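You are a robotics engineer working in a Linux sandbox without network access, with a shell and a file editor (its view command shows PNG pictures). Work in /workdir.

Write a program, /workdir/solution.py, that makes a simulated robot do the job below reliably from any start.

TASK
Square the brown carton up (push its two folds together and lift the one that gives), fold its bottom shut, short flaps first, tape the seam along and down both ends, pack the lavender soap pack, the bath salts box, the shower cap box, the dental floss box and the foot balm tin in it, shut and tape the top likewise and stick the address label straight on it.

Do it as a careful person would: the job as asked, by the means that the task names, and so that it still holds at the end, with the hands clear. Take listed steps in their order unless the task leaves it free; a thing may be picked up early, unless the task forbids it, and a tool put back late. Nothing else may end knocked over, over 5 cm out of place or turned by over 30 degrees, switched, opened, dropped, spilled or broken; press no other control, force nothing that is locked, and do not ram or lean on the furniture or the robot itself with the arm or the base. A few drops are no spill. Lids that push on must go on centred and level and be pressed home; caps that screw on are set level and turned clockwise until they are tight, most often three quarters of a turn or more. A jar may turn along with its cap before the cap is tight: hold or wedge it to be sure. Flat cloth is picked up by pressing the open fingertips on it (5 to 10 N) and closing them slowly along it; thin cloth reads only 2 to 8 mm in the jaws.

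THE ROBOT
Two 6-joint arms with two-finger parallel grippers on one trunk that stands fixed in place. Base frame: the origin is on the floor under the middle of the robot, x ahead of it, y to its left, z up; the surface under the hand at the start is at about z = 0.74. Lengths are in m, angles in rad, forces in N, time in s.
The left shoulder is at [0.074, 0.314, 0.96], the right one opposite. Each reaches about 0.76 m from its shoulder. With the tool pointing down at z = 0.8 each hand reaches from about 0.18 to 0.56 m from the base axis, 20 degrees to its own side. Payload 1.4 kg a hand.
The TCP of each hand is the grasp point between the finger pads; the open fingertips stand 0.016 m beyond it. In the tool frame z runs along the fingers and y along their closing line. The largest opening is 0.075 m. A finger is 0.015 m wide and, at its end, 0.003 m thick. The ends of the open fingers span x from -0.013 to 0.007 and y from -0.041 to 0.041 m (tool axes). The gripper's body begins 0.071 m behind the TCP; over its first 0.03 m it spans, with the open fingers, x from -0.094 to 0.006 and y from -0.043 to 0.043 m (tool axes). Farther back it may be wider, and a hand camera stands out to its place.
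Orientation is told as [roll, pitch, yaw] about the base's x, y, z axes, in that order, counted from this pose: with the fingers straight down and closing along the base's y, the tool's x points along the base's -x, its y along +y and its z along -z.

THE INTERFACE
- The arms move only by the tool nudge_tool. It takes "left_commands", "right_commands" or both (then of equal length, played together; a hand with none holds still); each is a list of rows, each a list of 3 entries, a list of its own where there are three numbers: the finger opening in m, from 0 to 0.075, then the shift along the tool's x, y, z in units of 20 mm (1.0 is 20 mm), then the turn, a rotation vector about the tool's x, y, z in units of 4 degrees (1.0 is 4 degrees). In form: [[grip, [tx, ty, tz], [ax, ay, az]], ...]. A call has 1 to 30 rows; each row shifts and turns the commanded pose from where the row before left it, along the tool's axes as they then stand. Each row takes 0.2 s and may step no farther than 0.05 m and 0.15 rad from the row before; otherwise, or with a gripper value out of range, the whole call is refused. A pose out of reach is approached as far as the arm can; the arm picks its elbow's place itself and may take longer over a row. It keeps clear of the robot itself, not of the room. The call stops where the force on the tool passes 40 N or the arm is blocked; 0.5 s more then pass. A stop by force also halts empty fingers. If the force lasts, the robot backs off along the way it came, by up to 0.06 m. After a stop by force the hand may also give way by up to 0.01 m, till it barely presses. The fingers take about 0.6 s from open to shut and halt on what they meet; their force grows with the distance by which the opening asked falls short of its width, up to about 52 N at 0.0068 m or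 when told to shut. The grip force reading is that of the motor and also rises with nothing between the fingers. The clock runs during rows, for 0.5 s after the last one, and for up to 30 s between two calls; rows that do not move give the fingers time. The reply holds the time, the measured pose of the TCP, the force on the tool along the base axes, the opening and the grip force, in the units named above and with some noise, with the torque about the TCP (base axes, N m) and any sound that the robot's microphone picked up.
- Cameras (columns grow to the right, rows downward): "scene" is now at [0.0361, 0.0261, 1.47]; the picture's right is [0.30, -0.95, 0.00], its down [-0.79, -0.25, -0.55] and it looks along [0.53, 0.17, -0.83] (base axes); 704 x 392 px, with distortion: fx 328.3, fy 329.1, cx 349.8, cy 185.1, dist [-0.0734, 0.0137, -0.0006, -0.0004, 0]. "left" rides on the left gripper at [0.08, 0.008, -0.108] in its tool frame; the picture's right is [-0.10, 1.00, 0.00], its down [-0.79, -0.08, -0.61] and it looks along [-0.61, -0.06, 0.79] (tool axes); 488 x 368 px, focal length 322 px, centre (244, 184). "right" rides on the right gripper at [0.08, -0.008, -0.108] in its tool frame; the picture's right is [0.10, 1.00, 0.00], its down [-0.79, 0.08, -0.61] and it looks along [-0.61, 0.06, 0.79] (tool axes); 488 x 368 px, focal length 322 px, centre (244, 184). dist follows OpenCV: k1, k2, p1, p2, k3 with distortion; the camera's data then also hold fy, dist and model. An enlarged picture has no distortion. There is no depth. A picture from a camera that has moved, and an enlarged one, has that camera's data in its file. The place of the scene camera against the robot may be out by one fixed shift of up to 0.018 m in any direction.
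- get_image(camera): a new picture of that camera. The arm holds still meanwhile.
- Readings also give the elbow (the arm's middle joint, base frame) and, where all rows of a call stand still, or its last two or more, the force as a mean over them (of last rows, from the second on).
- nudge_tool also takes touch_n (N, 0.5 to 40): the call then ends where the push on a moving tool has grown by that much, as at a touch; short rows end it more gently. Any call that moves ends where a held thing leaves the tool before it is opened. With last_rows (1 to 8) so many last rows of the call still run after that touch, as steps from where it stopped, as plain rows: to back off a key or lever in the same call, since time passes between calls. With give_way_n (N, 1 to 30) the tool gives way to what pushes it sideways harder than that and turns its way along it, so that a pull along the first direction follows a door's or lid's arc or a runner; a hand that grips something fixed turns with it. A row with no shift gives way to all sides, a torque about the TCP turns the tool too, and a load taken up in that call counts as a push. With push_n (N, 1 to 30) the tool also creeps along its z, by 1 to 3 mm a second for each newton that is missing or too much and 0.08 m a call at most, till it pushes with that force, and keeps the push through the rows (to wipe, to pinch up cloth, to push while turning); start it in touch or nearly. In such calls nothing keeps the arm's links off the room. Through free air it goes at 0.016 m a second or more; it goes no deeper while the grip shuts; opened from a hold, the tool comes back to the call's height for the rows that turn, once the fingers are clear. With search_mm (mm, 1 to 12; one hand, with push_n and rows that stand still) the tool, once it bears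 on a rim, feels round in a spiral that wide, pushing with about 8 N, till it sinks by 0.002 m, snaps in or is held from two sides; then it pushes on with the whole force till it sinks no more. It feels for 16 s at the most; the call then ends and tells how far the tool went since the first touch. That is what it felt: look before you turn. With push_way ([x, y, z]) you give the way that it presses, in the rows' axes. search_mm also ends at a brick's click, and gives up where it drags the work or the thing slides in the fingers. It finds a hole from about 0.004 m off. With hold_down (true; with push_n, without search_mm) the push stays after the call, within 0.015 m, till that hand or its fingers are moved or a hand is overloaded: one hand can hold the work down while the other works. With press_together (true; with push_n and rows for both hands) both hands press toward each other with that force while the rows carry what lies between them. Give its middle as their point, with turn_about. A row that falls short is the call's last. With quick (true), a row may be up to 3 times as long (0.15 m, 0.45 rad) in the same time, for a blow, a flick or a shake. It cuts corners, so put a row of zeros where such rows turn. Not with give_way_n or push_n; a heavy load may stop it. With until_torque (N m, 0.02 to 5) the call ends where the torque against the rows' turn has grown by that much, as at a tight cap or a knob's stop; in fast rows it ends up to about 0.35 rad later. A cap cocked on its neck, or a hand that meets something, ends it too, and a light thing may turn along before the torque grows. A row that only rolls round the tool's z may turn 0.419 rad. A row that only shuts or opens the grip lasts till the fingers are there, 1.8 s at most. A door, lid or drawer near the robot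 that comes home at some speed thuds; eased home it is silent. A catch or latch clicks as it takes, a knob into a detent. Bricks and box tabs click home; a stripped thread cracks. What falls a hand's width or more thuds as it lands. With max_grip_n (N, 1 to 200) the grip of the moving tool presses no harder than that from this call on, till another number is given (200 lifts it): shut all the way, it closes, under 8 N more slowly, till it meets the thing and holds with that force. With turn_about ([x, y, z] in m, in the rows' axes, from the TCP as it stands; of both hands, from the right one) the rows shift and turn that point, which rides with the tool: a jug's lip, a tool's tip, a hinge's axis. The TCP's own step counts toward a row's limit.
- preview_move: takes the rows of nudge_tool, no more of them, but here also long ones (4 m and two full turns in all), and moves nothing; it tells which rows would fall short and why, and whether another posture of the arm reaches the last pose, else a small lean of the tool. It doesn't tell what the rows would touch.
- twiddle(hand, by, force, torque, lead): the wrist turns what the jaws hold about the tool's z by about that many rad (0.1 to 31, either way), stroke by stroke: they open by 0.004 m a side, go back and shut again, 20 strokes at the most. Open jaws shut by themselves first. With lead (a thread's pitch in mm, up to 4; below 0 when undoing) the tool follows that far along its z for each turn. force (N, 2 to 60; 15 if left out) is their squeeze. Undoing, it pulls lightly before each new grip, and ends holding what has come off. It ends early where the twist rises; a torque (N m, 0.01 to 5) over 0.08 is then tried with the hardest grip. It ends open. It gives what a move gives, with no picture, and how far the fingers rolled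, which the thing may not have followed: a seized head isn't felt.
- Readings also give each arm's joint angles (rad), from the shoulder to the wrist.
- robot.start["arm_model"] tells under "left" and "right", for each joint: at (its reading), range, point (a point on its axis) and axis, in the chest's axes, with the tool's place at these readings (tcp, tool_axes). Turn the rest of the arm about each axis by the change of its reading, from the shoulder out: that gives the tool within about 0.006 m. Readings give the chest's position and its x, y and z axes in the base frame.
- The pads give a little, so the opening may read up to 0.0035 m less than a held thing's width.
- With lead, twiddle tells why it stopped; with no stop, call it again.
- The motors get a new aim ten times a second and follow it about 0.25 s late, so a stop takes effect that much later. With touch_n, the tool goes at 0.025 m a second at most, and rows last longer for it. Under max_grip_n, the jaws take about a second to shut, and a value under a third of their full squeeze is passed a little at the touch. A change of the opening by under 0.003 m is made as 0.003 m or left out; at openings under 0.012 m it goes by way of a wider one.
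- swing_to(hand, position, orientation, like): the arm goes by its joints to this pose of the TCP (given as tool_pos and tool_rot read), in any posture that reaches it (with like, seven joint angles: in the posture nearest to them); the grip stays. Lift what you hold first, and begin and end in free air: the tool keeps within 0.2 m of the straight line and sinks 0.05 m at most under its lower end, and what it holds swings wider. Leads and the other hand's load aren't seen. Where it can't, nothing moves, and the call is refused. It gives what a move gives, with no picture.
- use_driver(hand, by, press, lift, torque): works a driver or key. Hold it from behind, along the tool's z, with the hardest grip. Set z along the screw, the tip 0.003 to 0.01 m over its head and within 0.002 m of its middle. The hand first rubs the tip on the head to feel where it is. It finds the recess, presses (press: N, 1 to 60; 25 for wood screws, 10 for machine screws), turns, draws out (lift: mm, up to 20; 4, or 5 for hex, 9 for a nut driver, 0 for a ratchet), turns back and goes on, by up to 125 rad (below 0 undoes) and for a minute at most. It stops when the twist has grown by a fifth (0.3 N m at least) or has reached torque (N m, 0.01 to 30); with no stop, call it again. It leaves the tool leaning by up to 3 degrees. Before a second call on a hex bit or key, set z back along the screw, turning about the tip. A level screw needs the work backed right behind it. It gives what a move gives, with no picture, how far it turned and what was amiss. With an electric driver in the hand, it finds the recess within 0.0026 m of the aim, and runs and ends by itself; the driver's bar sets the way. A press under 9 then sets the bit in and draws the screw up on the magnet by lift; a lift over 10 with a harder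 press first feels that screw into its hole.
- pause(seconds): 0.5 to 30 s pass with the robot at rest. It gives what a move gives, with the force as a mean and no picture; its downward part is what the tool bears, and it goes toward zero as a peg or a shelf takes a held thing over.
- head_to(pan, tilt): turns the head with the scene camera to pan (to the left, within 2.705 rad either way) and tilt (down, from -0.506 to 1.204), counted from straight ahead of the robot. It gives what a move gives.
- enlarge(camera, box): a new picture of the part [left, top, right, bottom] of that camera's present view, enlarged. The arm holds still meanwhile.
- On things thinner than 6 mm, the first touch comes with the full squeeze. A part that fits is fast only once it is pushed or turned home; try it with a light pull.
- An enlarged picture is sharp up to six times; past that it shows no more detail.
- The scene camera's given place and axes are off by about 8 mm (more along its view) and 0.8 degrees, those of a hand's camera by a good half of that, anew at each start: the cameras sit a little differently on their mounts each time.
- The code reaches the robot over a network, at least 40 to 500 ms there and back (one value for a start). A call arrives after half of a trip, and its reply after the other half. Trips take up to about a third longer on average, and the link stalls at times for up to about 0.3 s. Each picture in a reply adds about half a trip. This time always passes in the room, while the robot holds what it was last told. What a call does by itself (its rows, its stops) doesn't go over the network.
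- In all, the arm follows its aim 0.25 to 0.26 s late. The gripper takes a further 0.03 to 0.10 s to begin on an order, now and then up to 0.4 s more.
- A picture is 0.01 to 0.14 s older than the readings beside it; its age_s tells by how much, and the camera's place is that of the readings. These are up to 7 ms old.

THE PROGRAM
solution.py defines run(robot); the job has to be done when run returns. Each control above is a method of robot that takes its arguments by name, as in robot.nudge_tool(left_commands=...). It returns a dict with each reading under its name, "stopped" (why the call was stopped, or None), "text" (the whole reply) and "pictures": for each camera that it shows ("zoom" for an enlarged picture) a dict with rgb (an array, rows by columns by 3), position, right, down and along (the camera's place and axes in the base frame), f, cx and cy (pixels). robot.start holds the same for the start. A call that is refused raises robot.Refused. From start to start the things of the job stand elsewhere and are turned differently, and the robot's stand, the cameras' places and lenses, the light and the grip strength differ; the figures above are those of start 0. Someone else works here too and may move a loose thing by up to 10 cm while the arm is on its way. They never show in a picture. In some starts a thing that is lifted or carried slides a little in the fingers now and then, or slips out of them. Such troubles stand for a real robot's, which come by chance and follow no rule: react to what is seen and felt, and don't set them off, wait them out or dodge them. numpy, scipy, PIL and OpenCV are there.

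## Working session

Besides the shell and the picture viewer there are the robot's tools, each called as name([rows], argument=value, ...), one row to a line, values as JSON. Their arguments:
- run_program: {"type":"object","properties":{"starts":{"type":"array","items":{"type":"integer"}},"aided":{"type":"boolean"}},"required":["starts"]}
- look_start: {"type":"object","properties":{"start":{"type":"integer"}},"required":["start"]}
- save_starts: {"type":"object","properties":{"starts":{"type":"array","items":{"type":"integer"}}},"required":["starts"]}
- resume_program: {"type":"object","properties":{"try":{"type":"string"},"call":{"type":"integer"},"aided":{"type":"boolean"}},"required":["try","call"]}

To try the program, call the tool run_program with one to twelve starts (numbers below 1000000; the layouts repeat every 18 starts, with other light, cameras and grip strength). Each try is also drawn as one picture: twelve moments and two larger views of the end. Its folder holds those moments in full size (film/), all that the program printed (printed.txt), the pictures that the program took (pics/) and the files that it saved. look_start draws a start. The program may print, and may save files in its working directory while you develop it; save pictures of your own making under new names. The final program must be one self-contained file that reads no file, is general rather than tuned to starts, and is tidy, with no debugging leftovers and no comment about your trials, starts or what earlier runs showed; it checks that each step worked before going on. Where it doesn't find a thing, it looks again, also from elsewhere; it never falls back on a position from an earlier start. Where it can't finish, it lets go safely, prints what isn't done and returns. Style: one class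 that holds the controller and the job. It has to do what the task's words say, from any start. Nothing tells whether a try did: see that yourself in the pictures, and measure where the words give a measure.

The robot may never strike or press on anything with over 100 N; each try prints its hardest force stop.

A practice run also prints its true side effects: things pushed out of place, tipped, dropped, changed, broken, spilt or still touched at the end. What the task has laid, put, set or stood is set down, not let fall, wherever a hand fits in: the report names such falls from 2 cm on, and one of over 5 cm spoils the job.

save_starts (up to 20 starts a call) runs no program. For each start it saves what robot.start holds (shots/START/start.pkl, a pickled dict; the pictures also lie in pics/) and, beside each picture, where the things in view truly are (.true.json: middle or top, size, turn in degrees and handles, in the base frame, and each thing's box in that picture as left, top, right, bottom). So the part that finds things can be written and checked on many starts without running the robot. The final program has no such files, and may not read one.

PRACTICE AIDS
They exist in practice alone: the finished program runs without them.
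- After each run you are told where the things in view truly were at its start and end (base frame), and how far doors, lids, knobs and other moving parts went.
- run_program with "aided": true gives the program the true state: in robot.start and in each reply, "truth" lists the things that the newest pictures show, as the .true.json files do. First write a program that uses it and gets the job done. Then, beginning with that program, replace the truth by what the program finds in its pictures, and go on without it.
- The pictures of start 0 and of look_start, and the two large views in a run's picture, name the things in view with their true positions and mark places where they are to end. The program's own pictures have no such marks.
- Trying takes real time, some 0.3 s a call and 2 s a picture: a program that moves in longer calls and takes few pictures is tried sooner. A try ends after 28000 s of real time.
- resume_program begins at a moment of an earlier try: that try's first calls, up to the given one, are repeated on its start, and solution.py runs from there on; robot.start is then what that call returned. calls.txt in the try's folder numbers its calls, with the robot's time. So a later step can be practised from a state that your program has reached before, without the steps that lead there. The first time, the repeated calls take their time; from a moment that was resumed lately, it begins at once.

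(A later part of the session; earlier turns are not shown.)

```bash
cd /workdir && cat src/a_head.py | sed -n 1,330p
```

```text
from contextlib import suppress
from functools import partial

import cv2
import numpy as np
from scipy.optimize import least_squares
from scipy.sparse.csgraph import dijkstra
from scipy.spatial.transform import Rotation

X, Y, Z = np.eye(3)
DEG = np.pi / 180
TABLE = 0.74
SIDE = {'left': 1, 'right': -1}
HANDS = tuple(SIDE)
OTHER = {'left': 'right', 'right': 'left'}
DOWN = np.diag([-1.0, 1.0, -1.0])

# Arm: link lengths, joint ranges, joint stiffness and the lead that overcomes each joint's friction.
UPPER_ARM, FOREARM, FOREARM_BEND = 0.264, np.hypot(0.245, 0.06), np.arctan2(0.06, 0.245)
WRIST_DROP, WRIST_TO_TCP = 0.074, np.array([0.044, 0.0, 0.1663])
Q_MIN = np.array([-2.583, -1.536, 0.035, -1.536, 0.035, -2.059])
Q_MAX = np.array([3.019, 2.059, 3.054, 1.536, 3.107, 2.059])
STIFFNESS = np.array([80.0, 80.0, 80.0, 10.0, 10.0, 10.0])
FRICTION_LEAD = np.array([0.005, 0.012, 0.009, 0.010, 0.007, 0.006])
# How far each joint's turn takes the arm, as compared with the first one's.
SWEEPS = np.array([1, 1, 0.8, 0.5, 0.4, 0.3])
# How far the six joints and the camera's mount (place, turn) are likely to be from what is read.
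ARM_ERRORS = np.array([0.016, 0.01, 0.016, 0.038, 0.02, 0.04] + [0.005] * 6)
POSTURE_ERRORS = np.array([0.014, 0.012, 0.016, 0.025, 0.025, 0.02])
TIP, OPEN = 0.016, 0.075

# Balls (x, y, z, radius) that fill the palm and one finger, in tool axes.
PALM = np.array([(-.044, 0, -.135, .033), (-.044, 0, -.105, .033), (-.075, 0, -.092, .02),
                 (.08, 0, -.114, .02), (.048, 0, -.116, .012), (.02, 0, -.116, .014)]
                + [(x, y, -.072, .015) for x in (-.009, -.032, -.056, -.079) for y in (-.029, .029)])
FINGER = np.array([(x, .011, -.054, .013) for x in (-.009, -.032, -.056, -.079)]
                  + [(-.007, .008, -.033, .01), (-.026, .008, -.033, .01), (-.045, .007, -.033, .009),
                     (-.005, .003, -.014, .007), (-.018, .003, -.014, .007), (-.031, .003, -.016, .007),
                     (-.003, .002, 0, .005), (-.015, .002, 0, .005), (-.003, .001, .012, .004)])
# An arm's balls by their numbers: upper arm, forearm, wrist, palm, camera, rail and the two fingers.
LIMBS = np.split(np.arange(56), (4, 12, 16, 19, 22, 30, 43))
FINGERTIPS = np.r_[LIMBS[6][-6:], LIMBS[7][-6:]]


class Trouble(Exception):
    """A step of the job did not work."""


# Geometry. Nearly all of it also works on arrays of points, angles and poses.

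def vec(*values):
    return np.stack(np.broadcast_arrays(*values), -1).astype(float)


def unit(v):
    return np.asarray(v, float) / np.linalg.norm(v, axis=-1, keepdims=True)


def from_rotvec(w):
    return Rotation.from_rotvec(np.reshape(w, (-1, 3))).as_matrix().reshape(np.shape(w) + (3,))


def rotvec(R):
    return Rotation.from_matrix(R.reshape(-1, 3, 3)).as_rotvec().reshape(R.shape[:-1])


def wrap(angle, period=360):
    return (angle + period / 2) % period - period / 2


def pose(p=(0, 0, 0), R=np.eye(3)):
    T = np.zeros(np.broadcast_shapes(np.shape(p)[:-1], R.shape[:-2]) + (4, 4))
    T[..., :3, :3], T[..., :3, 3], T[..., 3, 3] = R, p, 1
    return T


def moved(x, y, z):
    return pose(vec(x, y, z))


def spun(axis, degrees):
    return pose(R=from_rotvec(np.multiply.outer(degrees, axis) * DEG))


def flat_pose(x, y, yaw, z=TABLE):
    return moved(x, y, z) @ spun(Z, yaw)


def place(T):
    return T[..., :3, 3]


def yaw_of(T):
    return np.arctan2(T[..., 1, 0], T[..., 0, 0]) / DEG


def inv(T):
    return np.linalg.inv(T)


def apply(T, points):
    points = np.asarray(points, float)
    return points @ np.swapaxes(T[..., :3, :3], -1, -2) + (place(T) if points.ndim == 1 else place(T)[..., None, :])


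def raised(T, height):
    return moved(0, 0, height) @ T


def leaning(azimuth, tilt, spin=0):
    """A tool pose with the fingertips at the origin, leaning from straight down toward an azimuth."""
    return spun(Z, azimuth) @ spun(-Y, tilt) @ pose(R=DOWN) @ spun(-Z, spin) @ moved(0, 0, -TIP)


def between(start, end, share):
    share = np.asarray(share, float)[..., None]
    w = rotvec((inv(start) @ end)[..., :3, :3])
    return pose(place(start) + share * (place(end) - place(start)), start[..., :3, :3] @ from_rotvec(share * w))


def line(start, end, step=0.02, turn_step=0.1):
    """Poses along the straight way from start to end, without start."""
    change = inv(start) @ end
    count = np.ceil(max(np.linalg.norm(place(change)) / step, np.linalg.norm(rotvec(change[:3, :3])) / turn_step, 1))
    return between(start, end, np.arange(1, count + 1) / count)


def joined(*ways):
    """One way (..., poses, 4, 4) out of several, one after the other."""
    ways = [way[None] if way.ndim == 2 else way for way in ways]
    front = np.broadcast_shapes(*(way.shape[:-3] for way in ways))
    return np.concatenate([np.broadcast_to(way, front + way.shape[-3:]) for way in ways], -3)


def chain(hand, q):
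    """Points on the joint axes, the axes, the TCP and the tool axes for joint angles (..., 6)."""
    side, q = SIDE[hand], np.asarray(q, float)
    q0, q1, q2, q3, q4, q5 = (q[..., i, None] for i in range(6))
    out = np.cos(q0) * X - side * np.sin(q0) * Y
    across = np.cross(Z, out)

    def risen(angle):
        return np.sin(angle) * out + np.cos(angle) * Z

    base = vec(0.06, 0.3 * side, 0.96) + 0 * out
    shoulder = base + 0.02 * out
    elbow = shoulder + UPPER_ARM * risen(q1)
    knuckle = elbow + FOREARM * risen(q1 + q2 - FOREARM_BEND)
    up, ahead = risen(q1 + q2 + q3 - np.pi), risen(q1 + q2 + q3 - np.pi / 2)
    wrist = knuckle - WRIST_DROP * up
    yaw, roll = side * (q4 - np.pi / 2), side * q5
    back = np.cos(yaw) * up - np.sin(yaw) * across
    beside = np.cos(yaw) * across + np.sin(yaw) * up
    R = np.stack([-np.cos(roll) * ahead - np.sin(roll) * beside,
                  np.cos(roll) * beside - np.sin(roll) * ahead, -back], -1)
    points = np.stack([base, shoulder, elbow, knuckle, wrist, wrist], -2)
    axes = np.stack([-side * Z + 0 * out, across, across, across, side * ahead, side * back], -2)
    return points, axes, wrist + R @ WRIST_TO_TCP, R


def forward(hand, q):
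    return pose(*chain(hand, q)[2:])


def inverse(hand, T):
    """Joint angles for tool poses (..., 4, 4) and their least margin to a limit (below 0: out of reach)."""
    side, R = SIDE[hand], T[..., :3, :3]
    d = T[..., :3, 3] - R @ WRIST_TO_TCP - vec(0.06, 0.3 * side, 0.96)
    azimuth = np.arctan2(d[..., 1], d[..., 0])
    out = np.cos(azimuth)[..., None] * X + np.sin(azimuth)[..., None] * Y
    across = np.cross(Z, out)
    back = -R[..., 2]
    pitch = np.arctan2((back * out).sum(-1), back[..., 2])
    yaw = -np.arcsin(np.clip((back * across).sum(-1), -1, 1))
    roll = np.arctan2(-(R[..., 0] * across).sum(-1), (R[..., 1] * across).sum(-1))
    r = np.hypot(d[..., 0], d[..., 1]) - 0.02 + WRIST_DROP * np.sin(pitch)
    z = d[..., 2] + WRIST_DROP * np.cos(pitch)
    cosine = (r * r + z * z - UPPER_ARM ** 2 - FOREARM ** 2) / (2 * UPPER_ARM * FOREARM)
    bend = np.arccos(np.clip(cosine, -1, 1))
    q1 = np.arctan2(r, z) - np.arctan2(FOREARM * np.sin(bend), UPPER_ARM + FOREARM * np.cos(bend))
    q2 = bend + FOREARM_BEND
    wrist = wrap(pitch - q1 - q2 + np.pi, 2 * np.pi)
    q = np.stack([-side * azimuth, q1, q2, wrist, np.pi / 2 + side * yaw, side * roll], -1)
    margin = np.minimum(np.minimum(q - Q_MIN, Q_MAX - q).min(-1), bend - 0.25)
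    return q, margin - np.maximum(np.abs(cosine) - 1, 0)


def bend_for(hand, q, push):
    """How far the joints give under a push: a force, then its place on the tool, then a moment."""
    if push is None:
        return 0
    points, axes, tcp, R = chain(hand, q)
    size = push.shape[-1]
    at = tcp + (R @ (Z * TIP if size == 3 else push[..., 3:6])[..., None])[..., 0]
    torques = (np.cross(axes, at[..., None, :] - points) * push[..., None, :3]).sum(-1)
    return (torques + ((axes * push[..., None, 6:]).sum(-1) if size == 9 else 0)) / STIFFNESS


def hand_balls(opening):
    finger = FINGER + vec(0, opening / 2, 0, 0)
    return np.vstack([PALM, finger, finger * vec(1, -1, 1, 1)])


def arm_balls(hand, q, opening, extra=None):
    """Centres (..., n, 3) and radii of the balls that fill an arm and what it holds."""
    points, axes, tcp, R = chain(hand, q)
    shoulder, elbow, knuckle, wrist = (points[..., i, :] for i in range(1, 5))
    along = unit(knuckle - elbow)
    above = np.cos(FOREARM_BEND) * np.cross(along, axes[..., 2, :]) + np.sin(FOREARM_BEND) * along
    root, ahead = elbow + 0.06 * above, axes[..., 4, :] * SIDE[hand]
    balls = [(shoulder + (elbow - shoulder) * t, .045) for t in (.3, .55, .8, 1)]
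    balls += [(elbow + (knuckle - elbow) * t + 0.01 * above, r) for t, r in ((.22, .052), (.44, .044))]
    balls += [(root + (knuckle - root) * t, r)
              for t, r in ((.1, .048), (.3, .043), (.5, .04), (.7, .037), (.85, .037), (1, .042))]
    balls += [(wrist + .062 * ahead, .042), (wrist + .05 * ahead + .04 * unit(knuckle - wrist), .04),
              (wrist, .036), (wrist + .03 * ahead, .036)]
    local = np.vstack([hand_balls(opening)] + ([] if extra is None else [extra]))
    centres = tcp[..., None, :] + local[:, :3] @ np.swapaxes(R, -1, -2)
    return (np.concatenate([np.stack([c for c, _ in balls], -2), centres], -2),
            np.r_[[r for _, r in balls], local[:, 3]])


def ball_gap(centres, radii, others, sizes):
    a, b = centres.astype(np.float32), np.swapaxes(others, -1, -2).astype(np.float32)
    gaps = a @ (-2 * b)
    gaps += np.einsum('...i,...i', a, a)[..., None]
    gaps += np.einsum('...ij,...ij->...j', b, b)[..., None, :] + 1e-6
    np.sqrt(gaps, out=gaps)
    gaps -= (radii[:, None] + sizes).astype(np.float32)
    return gaps.reshape(gaps.shape[:-2] + (len(radii) * len(sizes),)).min(-1)


def commanded_gap(left, left_push, right, right_push):
    """The least gap between the arms as they are commanded in order to push. The robot refuses to let it close."""
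    balls = []
    for hand, poses, push in (('left', left, left_push), ('right', right, right_push)):
        q = inverse(hand, poses)[0]
        balls += arm_balls(hand, q + bend_for(hand, q, push), 0.03)
    return ball_gap(*balls).min(-1)


def block(low, high, T=np.eye(4)):
    """An obstacle: the pose of its middle and its half sizes."""
    low, high = vec(*low), vec(*high)
    return T @ pose((low + high) / 2), (high - low) / 2


def block_distance(obstacle, points):
    T, half = (np.asarray(part, np.float32) for part in obstacle)
    turn = np.swapaxes(T[..., :3, :3], -1, -2)
    local = turn @ np.swapaxes(np.asarray(points, np.float32), -1, -2) - turn @ T[..., :3, 3:]
    x, y, z = (np.abs(local[..., i, :]) - half[i] for i in range(3))
    outside = np.sqrt(np.maximum(x, 0) ** 2 + np.maximum(y, 0) ** 2 + np.maximum(z, 0) ** 2)
    return outside + np.minimum(np.maximum(np.maximum(x, y), z), 0)


CORNERS = np.array([(x, y, z) for x in (-1, 1) for y in (-1, 1) for z in (-1, 1)], float)
# The robot's own trunk: the plate that bears the arms, and the head's mast.
PLATE, MAST = block((-0.2, -0.41, 0.855), (0.15, 0.41, 0.895)), block((-0.1, -0.05, 0.89), (0.05, 0.05, 1.55))
# The robot refuses any command that takes these balls round a hand into these parts of its trunk.
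GUARDS = np.array([(-0.025, 0, -0.05, 0.094), (0.086, 0, -0.117, 0.045)])
GUARDED = [block((-0.2, -0.418, 0.792), (0.151, 0.418, 0.852))] + [block((0.015, y - 0.045, 0.85), (0.105, y + 0.045, 0.963))
                                                                   for y in (-0.3, 0.3)]

# Carton: inner length and width, card thickness, and for long and short flaps the hinge's distance from the middle.
# Its frame lies in its middle: x along the long walls, z toward the end that is worked on.
# The shear is the angle between the front wall and the left one: 2 degrees when flat, 90 when square.
LENGTH, WIDTH, CARD, FLAP = 0.22, 0.15, 0.0035, 0.076
HINGE, SLOT, FLAT = (0.0503, 0.0461), 0.003, 2.0
OVERBEND, SLIDING, PINCH_PRESS, PINCH_GRIP = 135.0, 8.0, 23.0, 15
TOUCH, FOLD_FORCE, FOLD_OPENING, GRIP_DEPTH = 0.057, 3.7, 0.062, 0.027
FOLDING_RANGES = [(52, 65), (12, 32)] * 2
FRONT, RIGHT, BACK, LEFT = range(4)
UPPER, LOWER = range(2)


def wall_frame(shear, wall):
    """The middle of a wall's inner face: x along the wall, y inward."""
    if wall % 2:
        return spun(Z, 90 * wall - 90) @ moved(LENGTH / 2, 0, 0) @ spun(Z, shear)
    return spun(Z, 90 * wall) @ pose(-WIDTH / 2 * vec(np.cos(shear * DEG), np.sin(shear * DEG), 0))


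def flap_frame(shear, wall, angle, end=UPPER):
    """The middle of a flap's hinge: x along it, z toward the flap's edge. The angle counts inward."""
    return wall_frame(shear, wall) @ spun(Y, 180 * end) @ moved(0, -CARD / 2, HINGE[wall % 2]) @ spun(-X, angle)


def carton_panels(shear, flaps=np.zeros((2, 4))):
    """The four walls, the upper flaps and the lower flaps as blocks."""
    halves = [LENGTH / 2, WIDTH / 2] * 2
    walls = [block((-half - 0.001, -CARD, -HINGE[i % 2]), (half + 0.001, 0, HINGE[i % 2]), wall_frame(shear, i))
             for i, half in enumerate(halves)]
    return walls + [block((SLOT - half, -CARD / 2, 0), (half - SLOT, CARD / 2, FLAP),
                          flap_frame(shear, i, flaps[end][i], end))
                    for end in (UPPER, LOWER) for i, half in enumerate(halves)]


def standing(x, y, yaw, tilt=90.0, lift=0.0):
    """The carton's frame when it stands on its lower flaps, or, while flat, leans at a tilt from the table."""
    height = (HINGE[0] + FLAP) * np.sin(tilt * DEG) + (CARD + WIDTH / 2 * np.sin(FLAT * DEG)) * np.cos(tilt * DEG)
    return flat_pose(x, y, yaw, TABLE + height + lift) @ spun(X, 90 - tilt)


def lying(x, y, yaw):
    return standing(x, y, yaw, 0.0)


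def carton_points(carton, shear):
    """Points spread over the walls and the straight flaps."""
    grid = vec(np.linspace(-0.5, 0.25, 4)[:, None], 0, np.linspace(-0.126, 0.126, 7)).reshape(-1, 3)
    return np.concatenate([apply(carton @ wall_frame(shear, wall), grid * ((LENGTH, WIDTH)[wall % 2], 0, 1))
                           for wall in range(4)], -2)


def corners_of(blocks):
    return np.concatenate([apply(T, CORNERS * half) for T, half in blocks], -2)


def rim_of(T, half):
    """Points on the edges of a block."""
    steps = np.linspace(-1, 1, 5)
    grid = vec(steps[:, None, None], steps[:, None], steps).reshape(-1, 3)
    return apply(T, grid[(np.abs(grid) == 1).sum(1) > 1] * half)


def seam_of(carton):
    """The middle of the upper seam: x along it, toward the end that lies away from the robot and to its right."""
    return carton @ moved(0, 0, HINGE[0] + CARD / 2) @ spun(Z, 180 * (carton[..., 0, 0] < carton[..., 1, 0]))
```

```bash
cd /workdir && cat src/x_dev.py e_t.py mk.sh lg.sh pl.py; cat src/w_job.py
```

```text
    # dev helpers
    def truth(s,name):
        for t in s.state.get('truth',[]):
            if t['name']==name: return t
    def dfound(s,name,p):
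        t=s.truth({'carton':'brown carton','gun':'blue tape gun','label':'address label'}.get(name,name));F=s.things[name];e=''
        if t:
            G=flat_pose(*t['centre'][:2],t['yaw']);G=G@moved(.075,0,0) if name=='carton' else G@spun(Z,90) if name=='label' else G
            e=r1(place(F)[:2]-place(G)[:2])+[round(wrap(yaw_of(F)-yaw_of(G),180 if name in GOODS else 360))]
        print('found',name.split()[0],(p['hand'] or 's')[0],r1(F[:2,3])+[round(yaw_of(F))],e,round(s.misfit*1e3))
    def dstep(s,n,name):
        if n<getattr(s,'dfirst',0): return True
        if n>LAST: raise Stop()
        s.dfirst=n;s.dn=0
        if n: s.dsave('s%d'%n)
        print('\n#',n,name,'t=%d'%s.state['clock'],'cpu=%d'%time.process_time())
    def dtrouble(s,t):
        import traceback
        print('? step',s.dfirst,str(t)[:150],*[f'{f.name}:{f.lineno}' for f in traceback.extract_tb(t.__traceback__)[1:]][:4]);s.dn+=1
        if s.overview is not None: s.scene_picture()
        if s.dn>=TRIES: raise Stop()
    def angles(s):
        out=[]
        for t in s.state.get('truth',[]):
            if 'now' in t and abs(t['now'])>=3 and abs(t['now']-90)>=3 and 'back wall' not in t['name']: out.append(''.join(w[0] for w in t['name'].split()[2:]).upper()+'=%g'%t['now'])
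            if t['name']=='brown carton': out.append(f"C{r1(t['centre'])}y{t['yaw']:g}t{t['tilt']}".replace(' ',''))
        return ' '.join(sorted(out))
    def dsave(s,tag):
        d={k:v for k,v in s.__dict__.items() if k not in('robot','state')}
        d['overview']={k:(v if k in('f','cx','cy','pose','given','hand') else np.zeros((392,704,0))) for k,v in d['overview'].items()}
        s.state.update(s.robot.pause(seconds=.5));d['_clock']=s.state['clock']
        pickle.dump(d,open(tag+'.pkl','wb'))
    def dcheck(s):
        (c,r),(d,t)=[arm_balls(h,inverse(h,s.command[h])[0],s.opening[h]) for h in HANDS]
        g=ball_gap(c,r,d,t)
        m=min(inverse(h,s.command[h])[1] for h in HANDS)
        p=min((block_distance(o,a[4:])-b[4:]).min() for o in s.room['robot'] for a,b in((c,r),(d,t)))
        f=sys._getframe()
        while f.f_back and f.f_code.co_name in('dcheck','play','move','follow'):f=f.f_back
        if g<.012 or m<.012 or p<.008: print('!cmdgap',r1([g,m,p]),f.f_code.co_name,f.f_lineno)
    def dwatch(s):
        W=s.__dict__.setdefault('dw',{});f=sys._getframe(2);names=[]
        while f and f.f_code.co_name not in('work','go','run'):
            if f.f_code.co_name not in('play','move','follow','<lambda>'): names.append(f'{f.f_code.co_name}:{f.f_lineno}')
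            f=f.f_back
        who=' '.join(names[:3]);[print('?said',l[:110],who) for l in s.state['text'].split('\n') if l and not l.startswith(('clock','left_','right_','left joints','right joints','chest','head pan','heard','truth','(','stops so far')) and not s.state['stopped']];mine=[c[0] for c in s.carried.values() if c]
        for t in s.state.get('truth',[]):
            n=t['name']
            if 'centre' not in t or 'now' in t or 'inside' in n or 'plug' in n: continue
            v=np.r_[np.array(t['centre'])*1e3,t.get('yaw',0),t.get('tilt',0)];d=v-W.setdefault(n,v);d[3]=wrap(d[3])
            if np.abs(d).max()>3:
                W[n]=v
                busy=any(w.split(':')[0] in('tip_over','carry','drag','slide_flat','square_up') for w in names[:2]) and not who.startswith('travel')
                if any(m in n for m in mine) or busy and ('carton' in n or n in s.packed): continue
                print('MOVED',n,r1(d,1),who)
    def dheld(s,name):
        t,c=s.truth(name),s.truth('brown carton')
        if t and c:
            mine=s.tool('left')@inv(s.carried['left'][1])@moved(0,0,s.sizes[name][2]/2);front=s.carton@wall_frame(90.,0)@moved(0,-CARD/2,0)
            print('!held err',r1((np.array(t['centre'])-c['centre']-place(mine)+place(front))@floor_of(s.carton)[:3,:3]))
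    def dload(s):
        import base64
        s.load=dict.fromkeys(HANDS);s.stands=[];s.bearing=0;s.sizes=dict(GOODS);s.trims={h:np.zeros(6) for h in HANDS};s.__dict__.update(pickle.loads(base64.b64decode(STATE)))
        if 'gun_home' in s.__dict__: s.homes={'gun':s.gun_home}
    def rollrep(s,S):
        L=s.tool('right')@inv(TAPING);g,c=s.truth('blue tape gun'),s.truth('brown carton');e=[]
        if g and c and g.get('handles'):
            a,b=unit(L[:3,:3]@vec(-.093,-.0174,0)),unit(np.array(g['handles'][0])-g['centre']);R=from_rotvec(np.cross(a,b))@L[:3,:3]
            P=np.array(g['centre'])+R@(ROLLER-vec(0,0,.029));C=s.carton.copy();C=pose(R=spun(Z,wrap(c['yaw']-yaw_of(C),180))[:3,:3]@C[:3,:3])
            C[:3,3]=np.array(c['centre'])-place(C@wall_frame(90.,0)@moved(0,-CARD/2,0));St=C@inv(s.carton)@S
            e=['T',*r1(apply(inv(St),P)),'a',*r1((St[:3,:3].T@R[:,2])[[0,2]]/DEG,1),'g',*r1(np.cross(a,b)@L[:3,:3]/DEG,1)[1:]]
        print('[',*r1(s.roller(S)),'t',*r1(s.rolling[7:]),*e,s.state.get('text','').partition('heard:')[2].split('\n')[0],end=']')
    def rep(s,t,w=.22,P=None,C=None):
        C=s.carton if C is None else C
        if w: s.scene_picture(place(C) if P is None else P,w)
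        print(t,*[f"{h[0]}{r1(apply(inv(C),s.tip(h)))}F{r1(s.force(h)@C[:3,:3],1)}w{s.state[h+'_grip_width']*1e3:.1f}".replace(' ','') for h in HANDS],s.angles(),s.state['stopped'][:60] if s.state.get('stopped') else '')

import pickle,json,time,sys,builtins
LOG=[]
def print(*a,end='\n',**k):
    t=' '.join(map(str,a))+end;LOG.append(t)
    if QUIET<2 or t.lstrip()[:1] in '?NT': builtins.print(t,end='')
QUIET=0
LAST,TRIES=99,4
class Stop(Exception): pass
def go(robot):
    s=resume(robot) if 'STATE' in globals() else Packer(robot)
    try: s.work()
    except Stop: pass
    finally: open('log.txt','w').write(''.join(LOG))
    return s
np.set_printoptions(precision=4,suppress=True,linewidth=170)
def r1(a,k=1e3): return [int(round(float(x)*k)) for x in np.ravel(a)]
def resume(robot):
    s=Packer.__new__(Packer);s.robot=robot;s.state=dict(robot.start);s.random=np.random.default_rng(0);s.dload();return s
TRIES=4;QUIET=1;LAST=7
def run(robot):
    s=resume(robot);s.failures=0;s.dfirst=7;s.change_ends();s.look_over(2,0)
    def show(tag):
        s.scene_picture(place(s.carton),.24)
        T={t['name'][13:]:t['now'] for t in s.state['truth'] if 'now' in t and 'top' in t['name']};c=s.truth('brown carton')
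        print(tag,T,r1(c['centre']) if c else '',c and c['yaw'],*[f"{h[0]}{r1(apply(inv(s.carton),s.tip(h)))}F{r1(s.force(h)@s.carton[:3,:3],1)}".replace(' ','') for h in HANDS])
    show('start')
    rate,hand,wall,end,choice=s.plan_turning();mate=OTHER[hand]
    hold, outward = corner_grip(wall, end, *choice[:2]), (s.carton @ wall_frame(90.0, wall))[:3, 0] * end
    gaps=np.linspace(0.045, 0, 10)
    entry, pushes = pose(np.outer(gaps, outward)), np.outer(np.clip(1 - gaps / 0.025, 0, 1), -3.5 * outward)
    s.travel(hand, entry[0] @ s.carton @ hold, 0.028)
    s.hold_down(mate, entry[[0, -1, -1]] @ s.carton @ hold, pushes[-1]);show('held')
    inward=(s.carton @ wall_frame(90.0, wall))[:3, 1];base=s.aimed(mate)
    s.glance(hand)
    for d,f in((0,0),(-.004,-1.5),(.004,1.5),(.008,2.),(.012,3),(0,0)):
        s.move(mate,pose(d*inward)@base,.002,push=f*inward-HOLD_DOWN*Z);show(f'sway {d} {f}')
        k=8
        s.play({hand: s.steps(hand, (entry @ s.carton @ hold)[:k], push=pushes[:k]),mate: s.steps(mate, [s.aimed(mate)] * k, push=(f*inward - pushes - HOLD_DOWN * Z)[:k])});show('   in')
        s.play({hand: s.steps(hand, (entry @ s.carton @ hold)[:k][::-1], push=pushes[:k][::-1]),mate: s.steps(mate, [s.aimed(mate)] * k, push=(f*inward - pushes - HOLD_DOWN * Z)[:k][::-1])})
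    s.ease_off(mate);show('off')
#!/bin/bash
# mk.sh e.py [run tag]  : with run+tag embeds that saved state and prints the call to resume from
cd /workdir; cat src/[a-w]_*.py src/x_dev.py "$1" > solution.py
if [ -n "$2" ]; then python3 - "$2" "$3" <<'PY'
import sys,glob,base64,pickle,re
d=glob.glob('/workdir/runs/'+sys.argv[1]+'*')[0];f=glob.glob(d+'/**/'+sys.argv[2]+'.pkl',recursive=True)[0];b=open(f,'rb').read()
open('/workdir/solution.py','a').write('\nSTATE=%r\n'%base64.b64encode(b))
c=pickle.loads(b)['_clock'];print(d,c,[l.strip()[:70] for l in open(d+'/calls.txt') if 'pause' in l and any(abs(float(x)-c)<.8 for x in re.findall(r'\d+\.\d+',l))])
PY
fi
python3 -m py_compile solution.py
#!/bin/bash
# lg.sh RUN[_startN] [from-step [to-step]] : log
f=$(ls -d /workdir/runs/$1* | head -1)/log.txt; sed -n "/^# ${2:-1} /,/^# ${3:-99} /p" $f | sed 's/0, 0, 0, 0\]/]/; s/ front \[.*//; s/, /,/g; s/  */ /g' | grep -v '^$' | grep -v "${X:-^flap\|^seen}" | cut -c1-${W:-200}
import sys,glob,json
d=glob.glob('/workdir/runs/'+sys.argv[1]+'*')[0];a,b=map(float,sys.argv[2:4])
L=[l.split() for l in open(d+'/calls.txt')];L=[l for l in L if l[3] in('get_image','enlarge')]
F=[f for f in sorted(glob.glob(d+'/pics/*.png'),key=lambda f:int(f.split('/')[-1].split('_')[0])) if '/000_' not in f]
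print(len(L),len(F),file=sys.stderr)
print(*[f'{f.split("/")[-1]}@{l[1]}' for l,f in zip(L,F) if a<=float(l[1])<=b])

    # ---------------------------------------------------------------- the job

    def let_go(self):
        """Sets down what the hands carry, opens them and takes them clear."""
        taken = [carried[0] for carried in self.carried.values() if carried]
        for hand in HANDS:
            with suppress(Trouble, self.robot.Refused):
                if self.carried[hand] and self.holding(hand):
                    self.lay(hand, self.things[self.carried[hand][0]])
                self.release(hand, min(self.state[hand + '_grip_width'] + 0.022, OPEN))
                if self.clearance(hand, self.aim[hand], more=self.panels()) < 0.02:
                    ways = [self.aimed(hand) @ moved(0, 0, -0.05), raised(self.aimed(hand), 0.05)]
                    self.move(hand, max(ways, key=lambda T: min(inverse(hand, T)[1], 0)), 0.012)
                self.park(hand)
        if self.shear != FLAT:
            with suppress(Trouble):
                self.look_over(10, 4)
        for name in taken:
            with suppress(Trouble):
                if name not in GOODS or not self.lies_in_carton(name):
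                    self.find(name)

    def shutting(self, end, peak):
        return [(f'folding the short flaps of the {end}', self.fold_short_flaps, peak),
                (f'folding the front flap of the {end}', self.crease, FRONT),
                (f'folding the back flap of the {end}', self.crease, BACK), (f'taping the {end}', self.tape)]

    def work(self):
        """Does the steps in their order. A step that goes wrong is tried again."""
        steps = [('finding the things', self.look_round),
                 ('laying the tape gun ready', lambda: self.move_gun(self.turning_place())),
                 ('squaring the carton up', self.square_up), *self.shutting('bottom', 150),
                 ('turning the carton over', self.turn_over),
                 *((f'packing the {name}', self.pack, name) for row in ROWS for name in row), *self.shutting('top', 138),
                 ('laying the label on', self.stick_label), ('pressing the label', self.press_label),
                 ('putting the tape gun back', lambda: self.move_gun(self.homes['gun']))]
        for number, (name, step, *arguments) in enumerate(steps):
            if self.dstep(number, name): continue
            for self.failures in range(7):
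                try:
                    step(*arguments)
                    break
                except (Trouble, self.robot.Refused) as trouble:
                    reason = trouble
                    self.dtrouble(trouble)
                    self.let_go()
            else:
                print(f'Not done, because {reason}:', ', '.join(name for name, *_ in steps[number:]))
                return
        print('The carton is packed, taped and labelled.')
```

```bash
cd /workdir && cat src/a_head.py | sed -n 330,470p
```

```text
def contact(side, opening):
    """The fingertip that bears on the flat carton in a pinch, in tool axes."""
    return vec(0.003, -np.sign(side) * opening / 2, TIP)


def short_hinge(carton, hand):
    """The frame of the upright short flap on a hand's side."""
    return carton @ spun(Z, 180 * (carton[..., 1, 0] * SIDE[hand] < 0)) @ flap_frame(90.0, RIGHT, 0.0)


def folder(carton, hand, angle, first_tilt, last_tilt, gap=0.0):
    """The short flap on a hand's side at an angle, and the tool with both fingertips on its back."""
    hinge = short_hinge(carton, hand)
    tilt = first_tilt + (last_tilt - first_tilt) * np.clip((angle - 85) / 60, 0, 1)
    point = place(spun(-X, angle) @ moved(0, -0.008 - gap, TOUCH))
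    return hinge @ spun(-X, angle), hinge @ pose(point) @ leaning(90, tilt) @ moved(0.003, 0, 0.006)


def glide(keys, counts):
    """Values that go straight from each key (a list of numbers) to the next, in so many steps."""
    keys = [vec(*key) for key in keys]
    keys = [key[None] if key.ndim == 1 else key for key in keys]
    keys = np.broadcast_arrays(*keys)
    parts = [a + (b - a) * np.arange(1, n + 1)[:, None] / n for a, b, n in zip(keys, keys[1:], counts) if n]
    return np.moveaxis(np.concatenate(parts, -2), -1, 0)


def rest_after(peak):
    """The angle that a flap keeps after it was bent to a peak."""
    return 0.68 * peak - 9.5


def flap_grip(along, depth, side, skew):
    """The tool in a flap's frame, with the fingertips so deep over its edge. side's sign puts the camera."""
    return moved(along, 0, FLAP - depth) @ leaning(90 + 90 * np.sign(side), skew)


def off_flap(skew, distance=0.05):
    """The shift that takes a tool, which leans along a flap, straight off its edge."""
    return moved(-distance * np.sin(skew * DEG), 0, -distance * np.cos(skew * DEG))


# How far the hand may lean along a flap before its body meets the flap's edge.
SKEWS = (-26, 63)
# The grips by which the carton can be dragged: a hand, a long wall, and the place, side and skew on its flap.
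DRAGGERS = [(hand, wall) for hand in HANDS for wall in (FRONT, BACK)]
DRAG_GRIPS = vec(*np.meshgrid(np.linspace(-0.08, 0.08, 7), (-1, 1), np.linspace(*SKEWS, 8))).reshape(-1, 3)


def placed(T, blocks):
    return [(T @ B, half) for B, half in blocks]


# Tape gun, lying on its side: x along the handle toward the head, z up from the table.
ROLL, ROLL_RADIUS = vec(0.036, 0.008, 0.031), 0.054
ROLLER, ROLLER_RADIUS = vec(0.1415, -0.0505, 0.031), 0.012
HANDLE_Y, HANDLE_WIDTH, TAPE_WIDTH = -0.0178, 0.022, 0.048
GUN_BLOCKS = [block((-.1535, -.029, 0), (-.03, -.007, .047)), block((-.018, -.046, 0), (.09, .062, .058)),
              block((.09, -.0625, 0), (.1535, -.015, .058))]
GUN_BALLS = np.array([(x, HANDLE_Y, .029, .02) for x in (-.138, -.11, -.08, -.05)]
                     + [(.036 + .04 * np.cos(a), .008 + .04 * np.sin(a), z, .018)
                        for a in np.arange(10) * np.pi / 5 for z in (.014, .044)]
                     + [(x, y, z, .014) for x, y in ((.1415, -.0505), (.11, -.036)) for z in (.012, .031, .048)])
# To tape with the gun, the hand takes it with the camera over the roll.
TAPING = moved(-0.036, HANDLE_Y, 0.007) @ leaning(0, 15, 180)
CARRYING_RANGES = [(-0.09, -0.055), (10, 45)]

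# The roller's distance from the carton's middle on an end wall, the tape's length down it, the pitch that cuts.
ROLLED, TAIL, LAST_TAIL, CUTTING = LENGTH / 2 + CARD + ROLLER_RADIUS, 0.05, 0.057, 66.0
# Pitches of the gun and the place where the left hand changes its hold; then the left hand's two holds.
TAPING_RANGES = [(85, 105), (65, 100), (-0.01, 0.05), (60, 90), (22, 38), (22, 38),
                 (-0.08, -0.04), (20, 48), (-0.082, 0.04), (-110, 30), (20, 55), (40, 220)]
ALONG_WALL, ALONG_TOP, GENTLY = 6.0, 8.0, 2.6
TRIMS = vec(0.04, 0.018, 0.04)
SHUTTING, HOLD_DOWN, HOLD_OPENING, LEAST_CREASE = 17.0, 13.0, 0.04, 33
# Where a lower long flap is gripped at its end; the ranges of a grip on a free edge and of the tipped carton's place.
CORNER_GRIP = 0.089
TIPPING_RANGES = [(-0.08, 0.08), (-1, 1), SKEWS, (0.3, 0.55), (-0.28, 0.15), (-120, 120)]


def pressing(surface, x, y, *lean):
    """The half open tool with its lower fingertip on a level surface."""
    T = leaning(*lean)
    return surface @ moved(x, y, 0.001 + HOLD_OPENING / 2 * np.abs(T[..., 2, 1])) @ T


def lifted(T, times=1):
    """A tool pose drawn back along the fingers and upward."""
    return raised(T @ moved(0, 0, -0.018 * times), 0.012 * times)


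def around(grasp):
    """The poses from which a hand comes to a grasp, and to which it lifts what it has taken."""
    return joined(lifted(grasp, HOVER), raised(grasp, vec(0, 0.04, 0.08)))


def carrying(along, tilt):
    """A grasp for moving the gun on the table, with the camera over the handle."""
    return moved(along, HANDLE_Y, 0.007) @ leaning(0, tilt)


def corner_grip(wall, end, height, tilt):
    """The tool at one end of a long flap, reaching in through the slot between the flaps."""
    return flap_frame(90.0, wall, 0.0) @ flap_grip(end * CORNER_GRIP, height, end, 180 - tilt)


def roller_push(seam, along, upward):
    force = np.multiply(seam[..., :3, 0], along[..., None]) + upward[..., None] * Z
    return np.concatenate(np.broadcast_arrays(force, apply(inv(TAPING), ROLLER)), -1)


def counter_push(seam, along, down):
    """The push of the hand that holds the carton down while the roller pushes it along."""
    return -0.5 * seam[..., :3, 0] * along[..., None] - down * Z


def gun_at(seam, x, z, pitch):
    """The gun with its roller's axis at x, z in the seam's plane and its head pitched down."""
    return seam @ moved(x, 0, z) @ spun(Y, pitch) @ spun(X, 90) @ pose(-ROLLER)


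# The goods with their sizes, and the two rows in which they are packed: each thing's place along the carton.
GOODS = {'lavender soap pack': vec(0.075, 0.05, 0.028), 'bath salts box': vec(0.07, 0.045, 0.038),
         'shower cap box': vec(0.062, 0.045, 0.022), 'dental floss box': vec(0.05, 0.045, 0.02),
         'foot balm tin': vec(0.051, 0.051, 0.025)}
ROWS = [{'lavender soap pack': 0.048, 'bath salts box': -0.05},
        {'shower cap box': 0.066, 'dental floss box': -0.072, 'foot balm tin': -0.006}]
ROW = 0.037
# Place and tilt of the grasp; turn, lean and pitch of the thing as it is set down; where the way into the carton begins.
PACKING_RANGES = [(-0.6, 0.6), (-20, 42), (-8, 8), (0, 18), (-10, 10), (-0.07, 0.07), (-0.05, 0.02), (-35, 5), (-1, 1)]
GOODS_GRIP, HOVER = 12, 2.7
GOODS_PLACES = [(0.25, 0.55), (0, 0.6), (-180, 180)]


def box_of(size):
    return block(size * (-0.5, -0.5, 0), size * (0.5, 0.5, 1))


def balls_of(grasp, size=None):
```

```bash
cd /workdir && for s in 90 101 107 91 94 104 98 105 97 103; do echo == $s; W=230 X='^seen\|^\[ \|^!ripple' ./lg.sh 125_start$s 7 8 | grep '^!end\|^!hold\|^sway\|^flap\|glance' | head -5; done
```

```text
== 90
!end [6] right 0 -1 [ 0.03 49.43 0.38 -0.25 -45.6 -0.04 -0.24 -18.28 0.43 -0.01 -62.3 ]
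!hold [ 0.06 0.06 -3.35 31.29 87. ] [11]
sway l[51,-55,-57]F[-1,-2,-13]w38.9 r[-131,-76,93]F[1,0,0]w27.9 C[527,-17,866]y146t90 RBF=93.4 
!glance right [0,-1,-1] [-1,0,0,0] [9,86]
flap l[55,-53,-57]F[1,0,-12]w38.9 r[-101,-79,100]F[-3,-1,0]w0.0 C[531,-23,866]y144t90 RBF=93.4 
== 101
!end [6] right 0 -1 [ 0.03 49.06 0.35 -0.25 -46.94 0.04 -0.59 -12.77 0.35 -0.01 -59.22]
!hold [ 0.02 0.05 -50.59 50.31 133.15] [11]
!glance right [-3,4,0] [-1,0,0,0] [12,86]
flap l[22,-49,-62]F[2,1,-12]w38.8 r[-91,-77,96]F[0,-1,0]w0.0 C[492,-176,866]y139t90 
flap l[-520,-411,-133]F[0,0,0]w39.5 r[-134,-77,94]F[0,0,0]w11.9 C[492,-176,866]y139t90 
== 107
!end [6] right 0 -1 [ 0.03 49.06 0.35 -0.21 -61.53 -0. -0.58 -23.02 0.35 -0.12 -75.23]
sway l[9,-56,-55]F[1,-2,-12]w39.5 r[-130,-73,82]F[1,4,0]w28.0 C[467,-42,866]y153t90 RBF=93 
!glance right [-5,5,1] [] [11,78]
flap l[20,-54,-54]F[3,1,-10]w39.2 r[-91,-68,89]F[-2,4,1]w0.0 C[477,-54,866]y153t90 FTF=-3.2 RBF=93 RTF=6.3 
flap l[-411,-391,-132]F[0,0,1]w39.9 r[-130,-68,86]F[1,5,1]w11.9 C[474,-55,866]y154t90 FTF=-9.9 
== 91
!end [6] right 0 -1 [ 0.03 48.95 0.32 -0.17 -75.17 -0.01 0.79 50.73 0.44 -0.07 -49.67]
!hold [ -0.04 0.06 -67.38 48.11 134.21] [11]
sway l[-38,-56,-63]F[0,-2,-13]w39.8 r[-134,-80,92]F[0,0,0]w28.0 C[483,-150,866]y145t90 LBF=93.6 RBF=93.3 
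!glance right [-3,3,-1] [] [10,85]
flap l[-37,-53,-63]F[1,1,-12]w39.8 r[-93,-75,103]F[0,-1,1]w2.5 C[481,-153,866]y145t90 LBF=93.6 RBF=93.3 RTF=15.3 
== 94
!end [5] right 0 -1 [ 0.03 48.56 0.39 -0.2 -54.89 -0.04 -0.75 -24.32 0.43 -0.08 -74.28]
!hold [ 0.06 0.05 -45.49 44.64 -40.54] [11]
sway l[52,-52,-58]F[-1,-2,-13]w39.7 r[-132,-78,95]F[1,0,0]w27.8 C[510,-62,866]y151t90 LBF=93.4 
!glance right [-4,7,0] [0,0,0,-1] [17,83]
flap l[52,-52,-57]F[-1,0,-13]w39.7 r[-94,-75,102]F[-1,0,0]w2.4 C[511,-64,866]y151t90 LBF=93.4 RTF=15.9 
== 104
!end [2] right 0 -1 [ 0.03 47.25 0.33 -0.16 -67.95 0.02 -0.26 -18.3 0.41 -0.08 -54.81]
!hold [ 0.04 0.05 -46. 50.23 134.93] [11]
sway l[38,-54,-59]F[-2,-2,-13]w39.2 r[-134,-80,94]F[0,0,0]w27.7 C[486,-140,866]y145t90 
!glance right [-3,7,0] [] [15,87]
flap l[39,-54,-58]F[-1,0,-13]w39.4 r[-94,-75,103]F[-1,-1,1]w2.5 C[486,-142,866]y144t90 RTF=16.5 
== 98
!end [6] right 0 -1 [ 0.03 49.06 0.38 -0.26 -71.69 -0.04 -0.19 -21.22 0.46 -0.03 -40.5 ]
!hold [ 0.03 0.06 -28.27 33.93 92.57] [12]
!glance right [0,0,-1] [-2,0,0,0] [13,80]
flap l[28,-56,-58]F[0,0,-12]w39.7 r[-96,-76,103]F[-2,0,1]w2.7 C[518,-50,866]y155t90 FTF=-3.2 RBF=95.9 RTF=8.3 
flap l[-444,-387,-135]F[0,0,-1]w40.1 r[-92,-74,103]F[0,-1,2]w2.5 C[522,-52,867]y154t88 FTF=-3.5 RBF=95.9 RTF=8.4 
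== 105
!end [2] right 2 1 [ 0.03 46.85 0.49 -0.14 -63.55 -0.01 -0.73 -11.47 0.46 0.03 -16.81]
!hold [ -0.04 -0.05 -55.57 26.34 118.34] [13]
sway l[-44,49,-57]F[-1,2,-12]w39.0 r[-136,82,95]F[-1,0,0]w27.7 C[530,-4,866]y149t90 LBF=94.6 
!glance right [1,-1,-1] [0,0,-2,0] [9,79]
flap l[-44,50,-57]F[0,0,-12]w39.0 r[-91,79,100]F[1,-1,2]w2.7 BTF=-3.1 C[529,-3,866]y149t90 LBF=94.6 RTF=26 
== 97
!end [6] right 0 -1 [ 0.03 49.06 0.36 -0.24 -48.55 0.03 -0.29 -12.39 0.37 0.03 -58.31]
!hold [ -0.01 0.05 -49.26 30.59 99.91] [13]
sway l[-10,-56,-57]F[-1,-2,-12]w38.9 r[-132,-78,93]F[1,-1,1]w28.1 C[504,-28,866]y149t90 
!glance right [-2,1,-1] [-1,0,0,0] [6,83]
flap l[-9,-55,-57]F[0,0,-11]w38.9 r[-94,-74,103]F[-1,-1,1]w2.6 C[503,-29,866]y149t90 RTF=12.7 
== 103
!end [6] right 0 -1 [ 0.03 48.99 0.37 -0.17 -51.22 -0.01 -0.43 -18.53 0.38 -0.1 -55.72]
!hold [ 0.05 0.05 -41.36 55. 10.32] [10]
sway l[56,-51,-54]F[2,-1,-12]w39.7 r[-133,-76,95]F[0,0,0]w27.9 C[465,-136,866]y145t90 
!glance right [-2,5,-1] [] [12,79]
flap l[54,-48,-54]F[2,1,-11]w39.7 r[-92,-74,101]F[-1,-1,1]w2.7 C[464,-138,866]y145t90 RTF=19.7 
```

```bash
cd /workdir && W=230 X='^seen\|^\[ \|^!ripple' ./lg.sh 125_start90 7 8 | head -50; W=230 X='^seen\|^\[ \|^!ripple' ./lg.sh 125_start101 7 8 | head -40; grep -n "^# 7" runs/125_start90/log.txt runs/125_start101/log.txt
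```

```text
# 7 turning the carton over t=652 cpu=112
!end [6] right 0 -1 [ 0.03 49.43 0.38 -0.25 -45.6 -0.04 -0.24 -18.28 0.43 -0.01 -62.3 ]
!hold [ 0.06 0.06 -3.35 31.29 87. ] [11]
sway l[51,-55,-57]F[-1,-2,-13]w38.9 r[-131,-76,93]F[1,0,0]w27.9 C[527,-17,866]y146t90 RBF=93.4 
!glance right [0,-1,-1] [-1,0,0,0] [9,86]
MOVED brown carton [2,-4,0,0,2] stand_on_end:2062 turn_over:2123
flap l[55,-53,-57]F[1,0,-12]w38.9 r[-101,-79,100]F[-3,-1,0]w0.0 C[531,-23,866]y144t90 RBF=93.4 
MOVED brown carton [0,-4,0,-1,0] stand_on_end:2067 turn_over:2123
flap l[-464,-287,-133]F[0,0,1]w39.4 r[-136,-77,93]F[0,0,1]w12.1 C[530,-25,866]y144t90 RBF=93.4 
? step 7 the flap is not between the fingers turn_over:2123 stand_on_end:2070 check_flap:1887
!survey [471,-87,866] [-36,93] [-1,0,2,0,90,90,90,90] [95]
!survey [471,-87,866] [-36,93] [-1,0,2,0,90,90,90,90] [95]
!end [5] right 0 -1 [ 0.03 49.55 0.37 -0.24 -45.39 0.04 -0.62 -1.78 0.41 -0.01 -45.39]
!hold [ 0.05 0.05 -32.43 42.47 93.83] [11]
sway l[46,-55,-62]F[-1,-3,-13]w38.9 r[-133,-78,95]F[1,0,1]w28.1 C[528,-27,866]y144t90 FTF=-3.8 RBF=93.4 
!glance right [1,-1,1] [-3,0,0,1] [16,98]
MOVED brown carton [-1,-5,0,0,0] stand_on_end:2062 turn_over:2123
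flap l[47,-54,-61]F[1,0,-11]w38.7 r[-100,-78,101]F[-3,0,0]w0.0 C[530,-31,866]y143t90 FTF=-3.1 RBF=93.3 
flap l[-475,-285,-134]F[0,0,0]w39.4 r[-135,-78,95]F[0,-1,1]w12.1 C[529,-32,866]y144t90 RBF=93.3 
? step 7 the flap is not between the fingers turn_over:2123 stand_on_end:2070 check_flap:1887
!survey [470,-94,866] [-36,93] [-1,0,1,-1,90,90,90,90] [95]
!survey [470,-94,866] [-36,93] [-1,0,1,-1,90,90,90,90] [95]
!end [6] right 0 -1 [ 0.03 48.76 0.38 -0.25 -45.89 0. -1. -14.07 0.43 0.01 -62.75]
!hold [ 0.07 0.05 -20.4 36. 119.41] [11]
MOVED brown carton [-1,-5,0,0,0] stand_on_end:2058 turn_over:2123
sway l[67,-50,-59]F[-1,-2,-13]w38.9 r[-133,-80,92]F[0,0,0]w28.1 C[527,-35,866]y144t90 FTF=-3.4 RBF=93.3 
!glance right [2,-1,1] [-2,0,0,1] [13,96]
MOVED brown carton [2,-6,0,-2,0] stand_on_end:2064 turn_over:2123
flap l[68,-48,-59]F[1,0,-11]w38.9 r[-99,-79,100]F[-2,-1,0]w0.0 C[530,-40,866]y142t90 RBF=93.3 
flap l[-481,-288,-135]F[0,0,-1]w39.4 r[-135,-78,93]F[0,0,0]w12.1 C[528,-39,866]y143t90 RBF=93.3 
? step 7 the flap is not between the fingers turn_over:2123 stand_on_end:2070 check_flap:1887
!survey [468,-101,866] [-37,93] [-1,0,1,-1,90,90,90,90] [95]
!survey [468,-101,866] [-37,93] [-1,0,2,-1,90,90,90,90] [95]
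!end [4] right 0 -1 [ 0.03 48.93 0.36 -0.25 -53.36 0.01 -0.78 -20.14 0.43 0.02 -33.8 ]
!hold [ 0.06 0.06 -21.7 40.49 -33.14] [11]
~ [0,0,3,0,0,1]MOVED brown carton [-1,-4,0,1,0] stand_on_end:2058 turn_over:2123
sway l[51,-51,-57]F[0,-2,-12]w38.9 r[-133,-79,97]F[0,0,0]w28.1 C[528,-45,866]y143t90 FTF=-4.1 RBF=93.3 
!glance right [-2,-2,-1] [-3,0,0,1] [14,100]
!cmdgap [10,330,114] stand_on_end 2062
MOVED brown carton [2,-7,0,-2,0] stand_on_end:2062 turn_over:2123
!cmdgap [10,330,114] stand_on_end 2064
flap l[56,-48,-57]F[0,0,-12]w39.1 r[-96,-78,100]F[-2,-1,0]w0.0 C[531,-53,866]y140t90 FTF=-3 RBF=93.3 
flap l[-487,-290,-134]F[0,0,0]w39.4 r[-136,-79,93]F[-1,1,-1]w12.1 C[530,-52,866]y141t90 RBF=93.3 
? step 7 the flap is not between the fingers turn_over:2123 stand_on_end:2070 check_flap:1887
!survey [468,-111,866] [-39,93] [-1,0,1,0,90,90,90,90] [95]
!survey [468,-111,866] [-39,93] [-1,0,1,0,90,90,90,90] [95]
!end [5] right 0 -1 [ 0.03 48.75 0.38 -0.25 -42.98 -0.02 -0.79 -8.65 0.45 0.03 -40.59]
~ [0,-1,3,-1,0,0]!hold [ 0.06 0.04 -26.97 47.13 94.21] [9]
sway l[56,-41,-63]F[0,-2,-12]w38.7 r[-133,-77,96]F[0,0,0]w28.1 C[528,-54,866]y141t90 RBF=93.3 
!glance right [1,-2,1] [-2,0,0,1] [11,96]
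# 7 turning the carton over t=891 cpu=111
!end [6] right 0 -1 [ 0.03 49.06 0.35 -0.25 -46.94 0.04 -0.59 -12.77 0.35 -0.01 -59.22]
!hold [ 0.02 0.05 -50.59 50.31 133.15] [11]
~ [0,-1,3,0,1,0]sway l[20,-53,-62]F[0,-2,-13]w38.8 r[-133,-77,94]F[0,0,0]w28.0 C[482,-159,866]y144t90 
!glance right [-3,4,0] [-1,0,0,0] [12,86]
MOVED brown carton [8,-18,-1,-4,0] stand_on_end:2062 turn_over:2123
flap l[22,-49,-62]F[2,1,-12]w38.8 r[-91,-77,96]F[0,-1,0]w0.0 C[492,-176,866]y139t90 
flap l[-520,-411,-133]F[0,0,0]w39.5 r[-134,-77,94]F[0,0,0]w11.9 C[492,-176,866]y139t90 
? step 7 the flap is not between the fingers turn_over:2123 stand_on_end:2070 check_flap:1887
!survey [444,-227,866] [-40,92] [1,0,1,0,90,90,90,90] [94]
!survey [444,-227,866] [-40,92] [1,0,1,0,90,90,90,90] [94]
!end [6] right 0 -1 [ 0.03 49.02 0.39 -0.18 -50.43 -0.01 0.49 0.08 0.38 -0.05 117.13]
!hold [ 0.01 0.06 -50.71 55. 137.6 ] [7]
sway l[9,-52,-63]F[0,-2,-12]w38.8 r[-132,-79,94]F[1,0,0]w28.0 C[490,-180,866]y139t90 FTF=-3.7 
!glance right [-2,3,2] [-3,0,0,0] [18,94]
MOVED brown carton [1,-11,0,-2,0] stand_on_end:2062 turn_over:2123
MOVED address label [0,-1,1,1,6] stand_on_end:2064 turn_over:2123
flap l[6,-47,-63]F[1,1,-12]w38.8 r[-87,-81,93]F[1,-1,0]w0.0 C[490,-190,866]y137t90 FTF=-5 
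flap l[-566,-370,-133]F[0,0,0]w39.5 r[-134,-78,93]F[0,0,0]w11.9 C[491,-188,866]y139t90 
? step 7 the flap is not between the fingers turn_over:2123 stand_on_end:2070 check_flap:1887
!survey [443,-240,866] [-40,92] [2,0,1,1,90,90,90,90] [94]
!survey [443,-240,866] [-40,92] [2,0,1,1,90,90,90,90] [95]
!end [6] right 0 -1 [ 0.03 49.06 0.33 -0.23 -61.42 0.01 -0.39 -12.75 0.37 -0.03 -36.71]
!hold [ 0.01 0.06 -50.13 55. 137.92] [1]
sway l[9,-54,-63]F[0,-3,-13]w38.8 r[-132,-76,95]F[0,0,0]w28.0 C[489,-191,866]y139t90 FTF=-3 
!glance right [-2,3,2] [-3,0,0,0] [18,94]
!cmdgap [9,179,121] stand_on_end 2062
MOVED brown carton [2,-26,0,-2,0] stand_on_end:2062 turn_over:2123
MOVED address label [2,0,-1,0,6] stand_on_end:2062 turn_over:2123
!cmdgap [9,179,121] stand_on_end 2064
flap l[4,-45,-62]F[0,1,-12]w38.8 r[-86,-78,91]F[2,-1,0]w0.0 C[494,-214,866]y135t90 FTF=-4.5 
MOVED address label [0,0,2,-1,4] stand_on_end:2067 turn_over:2123
MOVED brown carton [3,4,0,0,0] ease_off:2002 stand_on_end:2068 turn_over:2123
flap l[-573,-383,-133]F[0,0,0]w39.5 r[-135,-78,92]F[0,0,0]w11.9 C[497,-210,866]y135t90 
? step 7 the flap is not between the fingers turn_over:2123 stand_on_end:2070 check_flap:1887
!survey [446,-258,866] [-44,93] [2,0,0,1,90,90,90,90] [94]
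!survey [446,-258,866] [-44,93] [2,0,0,1,90,90,90,90] [94]
!end [6] right 0 -1 [ 0.03 49.06 0.36 -0.22 -45.48 -0.02 -0.36 -20.65 0.37 -0.03 -42.23]
!hold [ -0.06 0.06 -53.46 52.03 117.3 ] [-3]
MOVED address label [0,0,-3,1,-5] stand_on_end:2058 turn_over:2123
runs/125_start90/log.txt:168:# 7 turning the carton over t=652 cpu=112
runs/125_start101/log.txt:177:# 7 turning the carton over t=891 cpu=111
```

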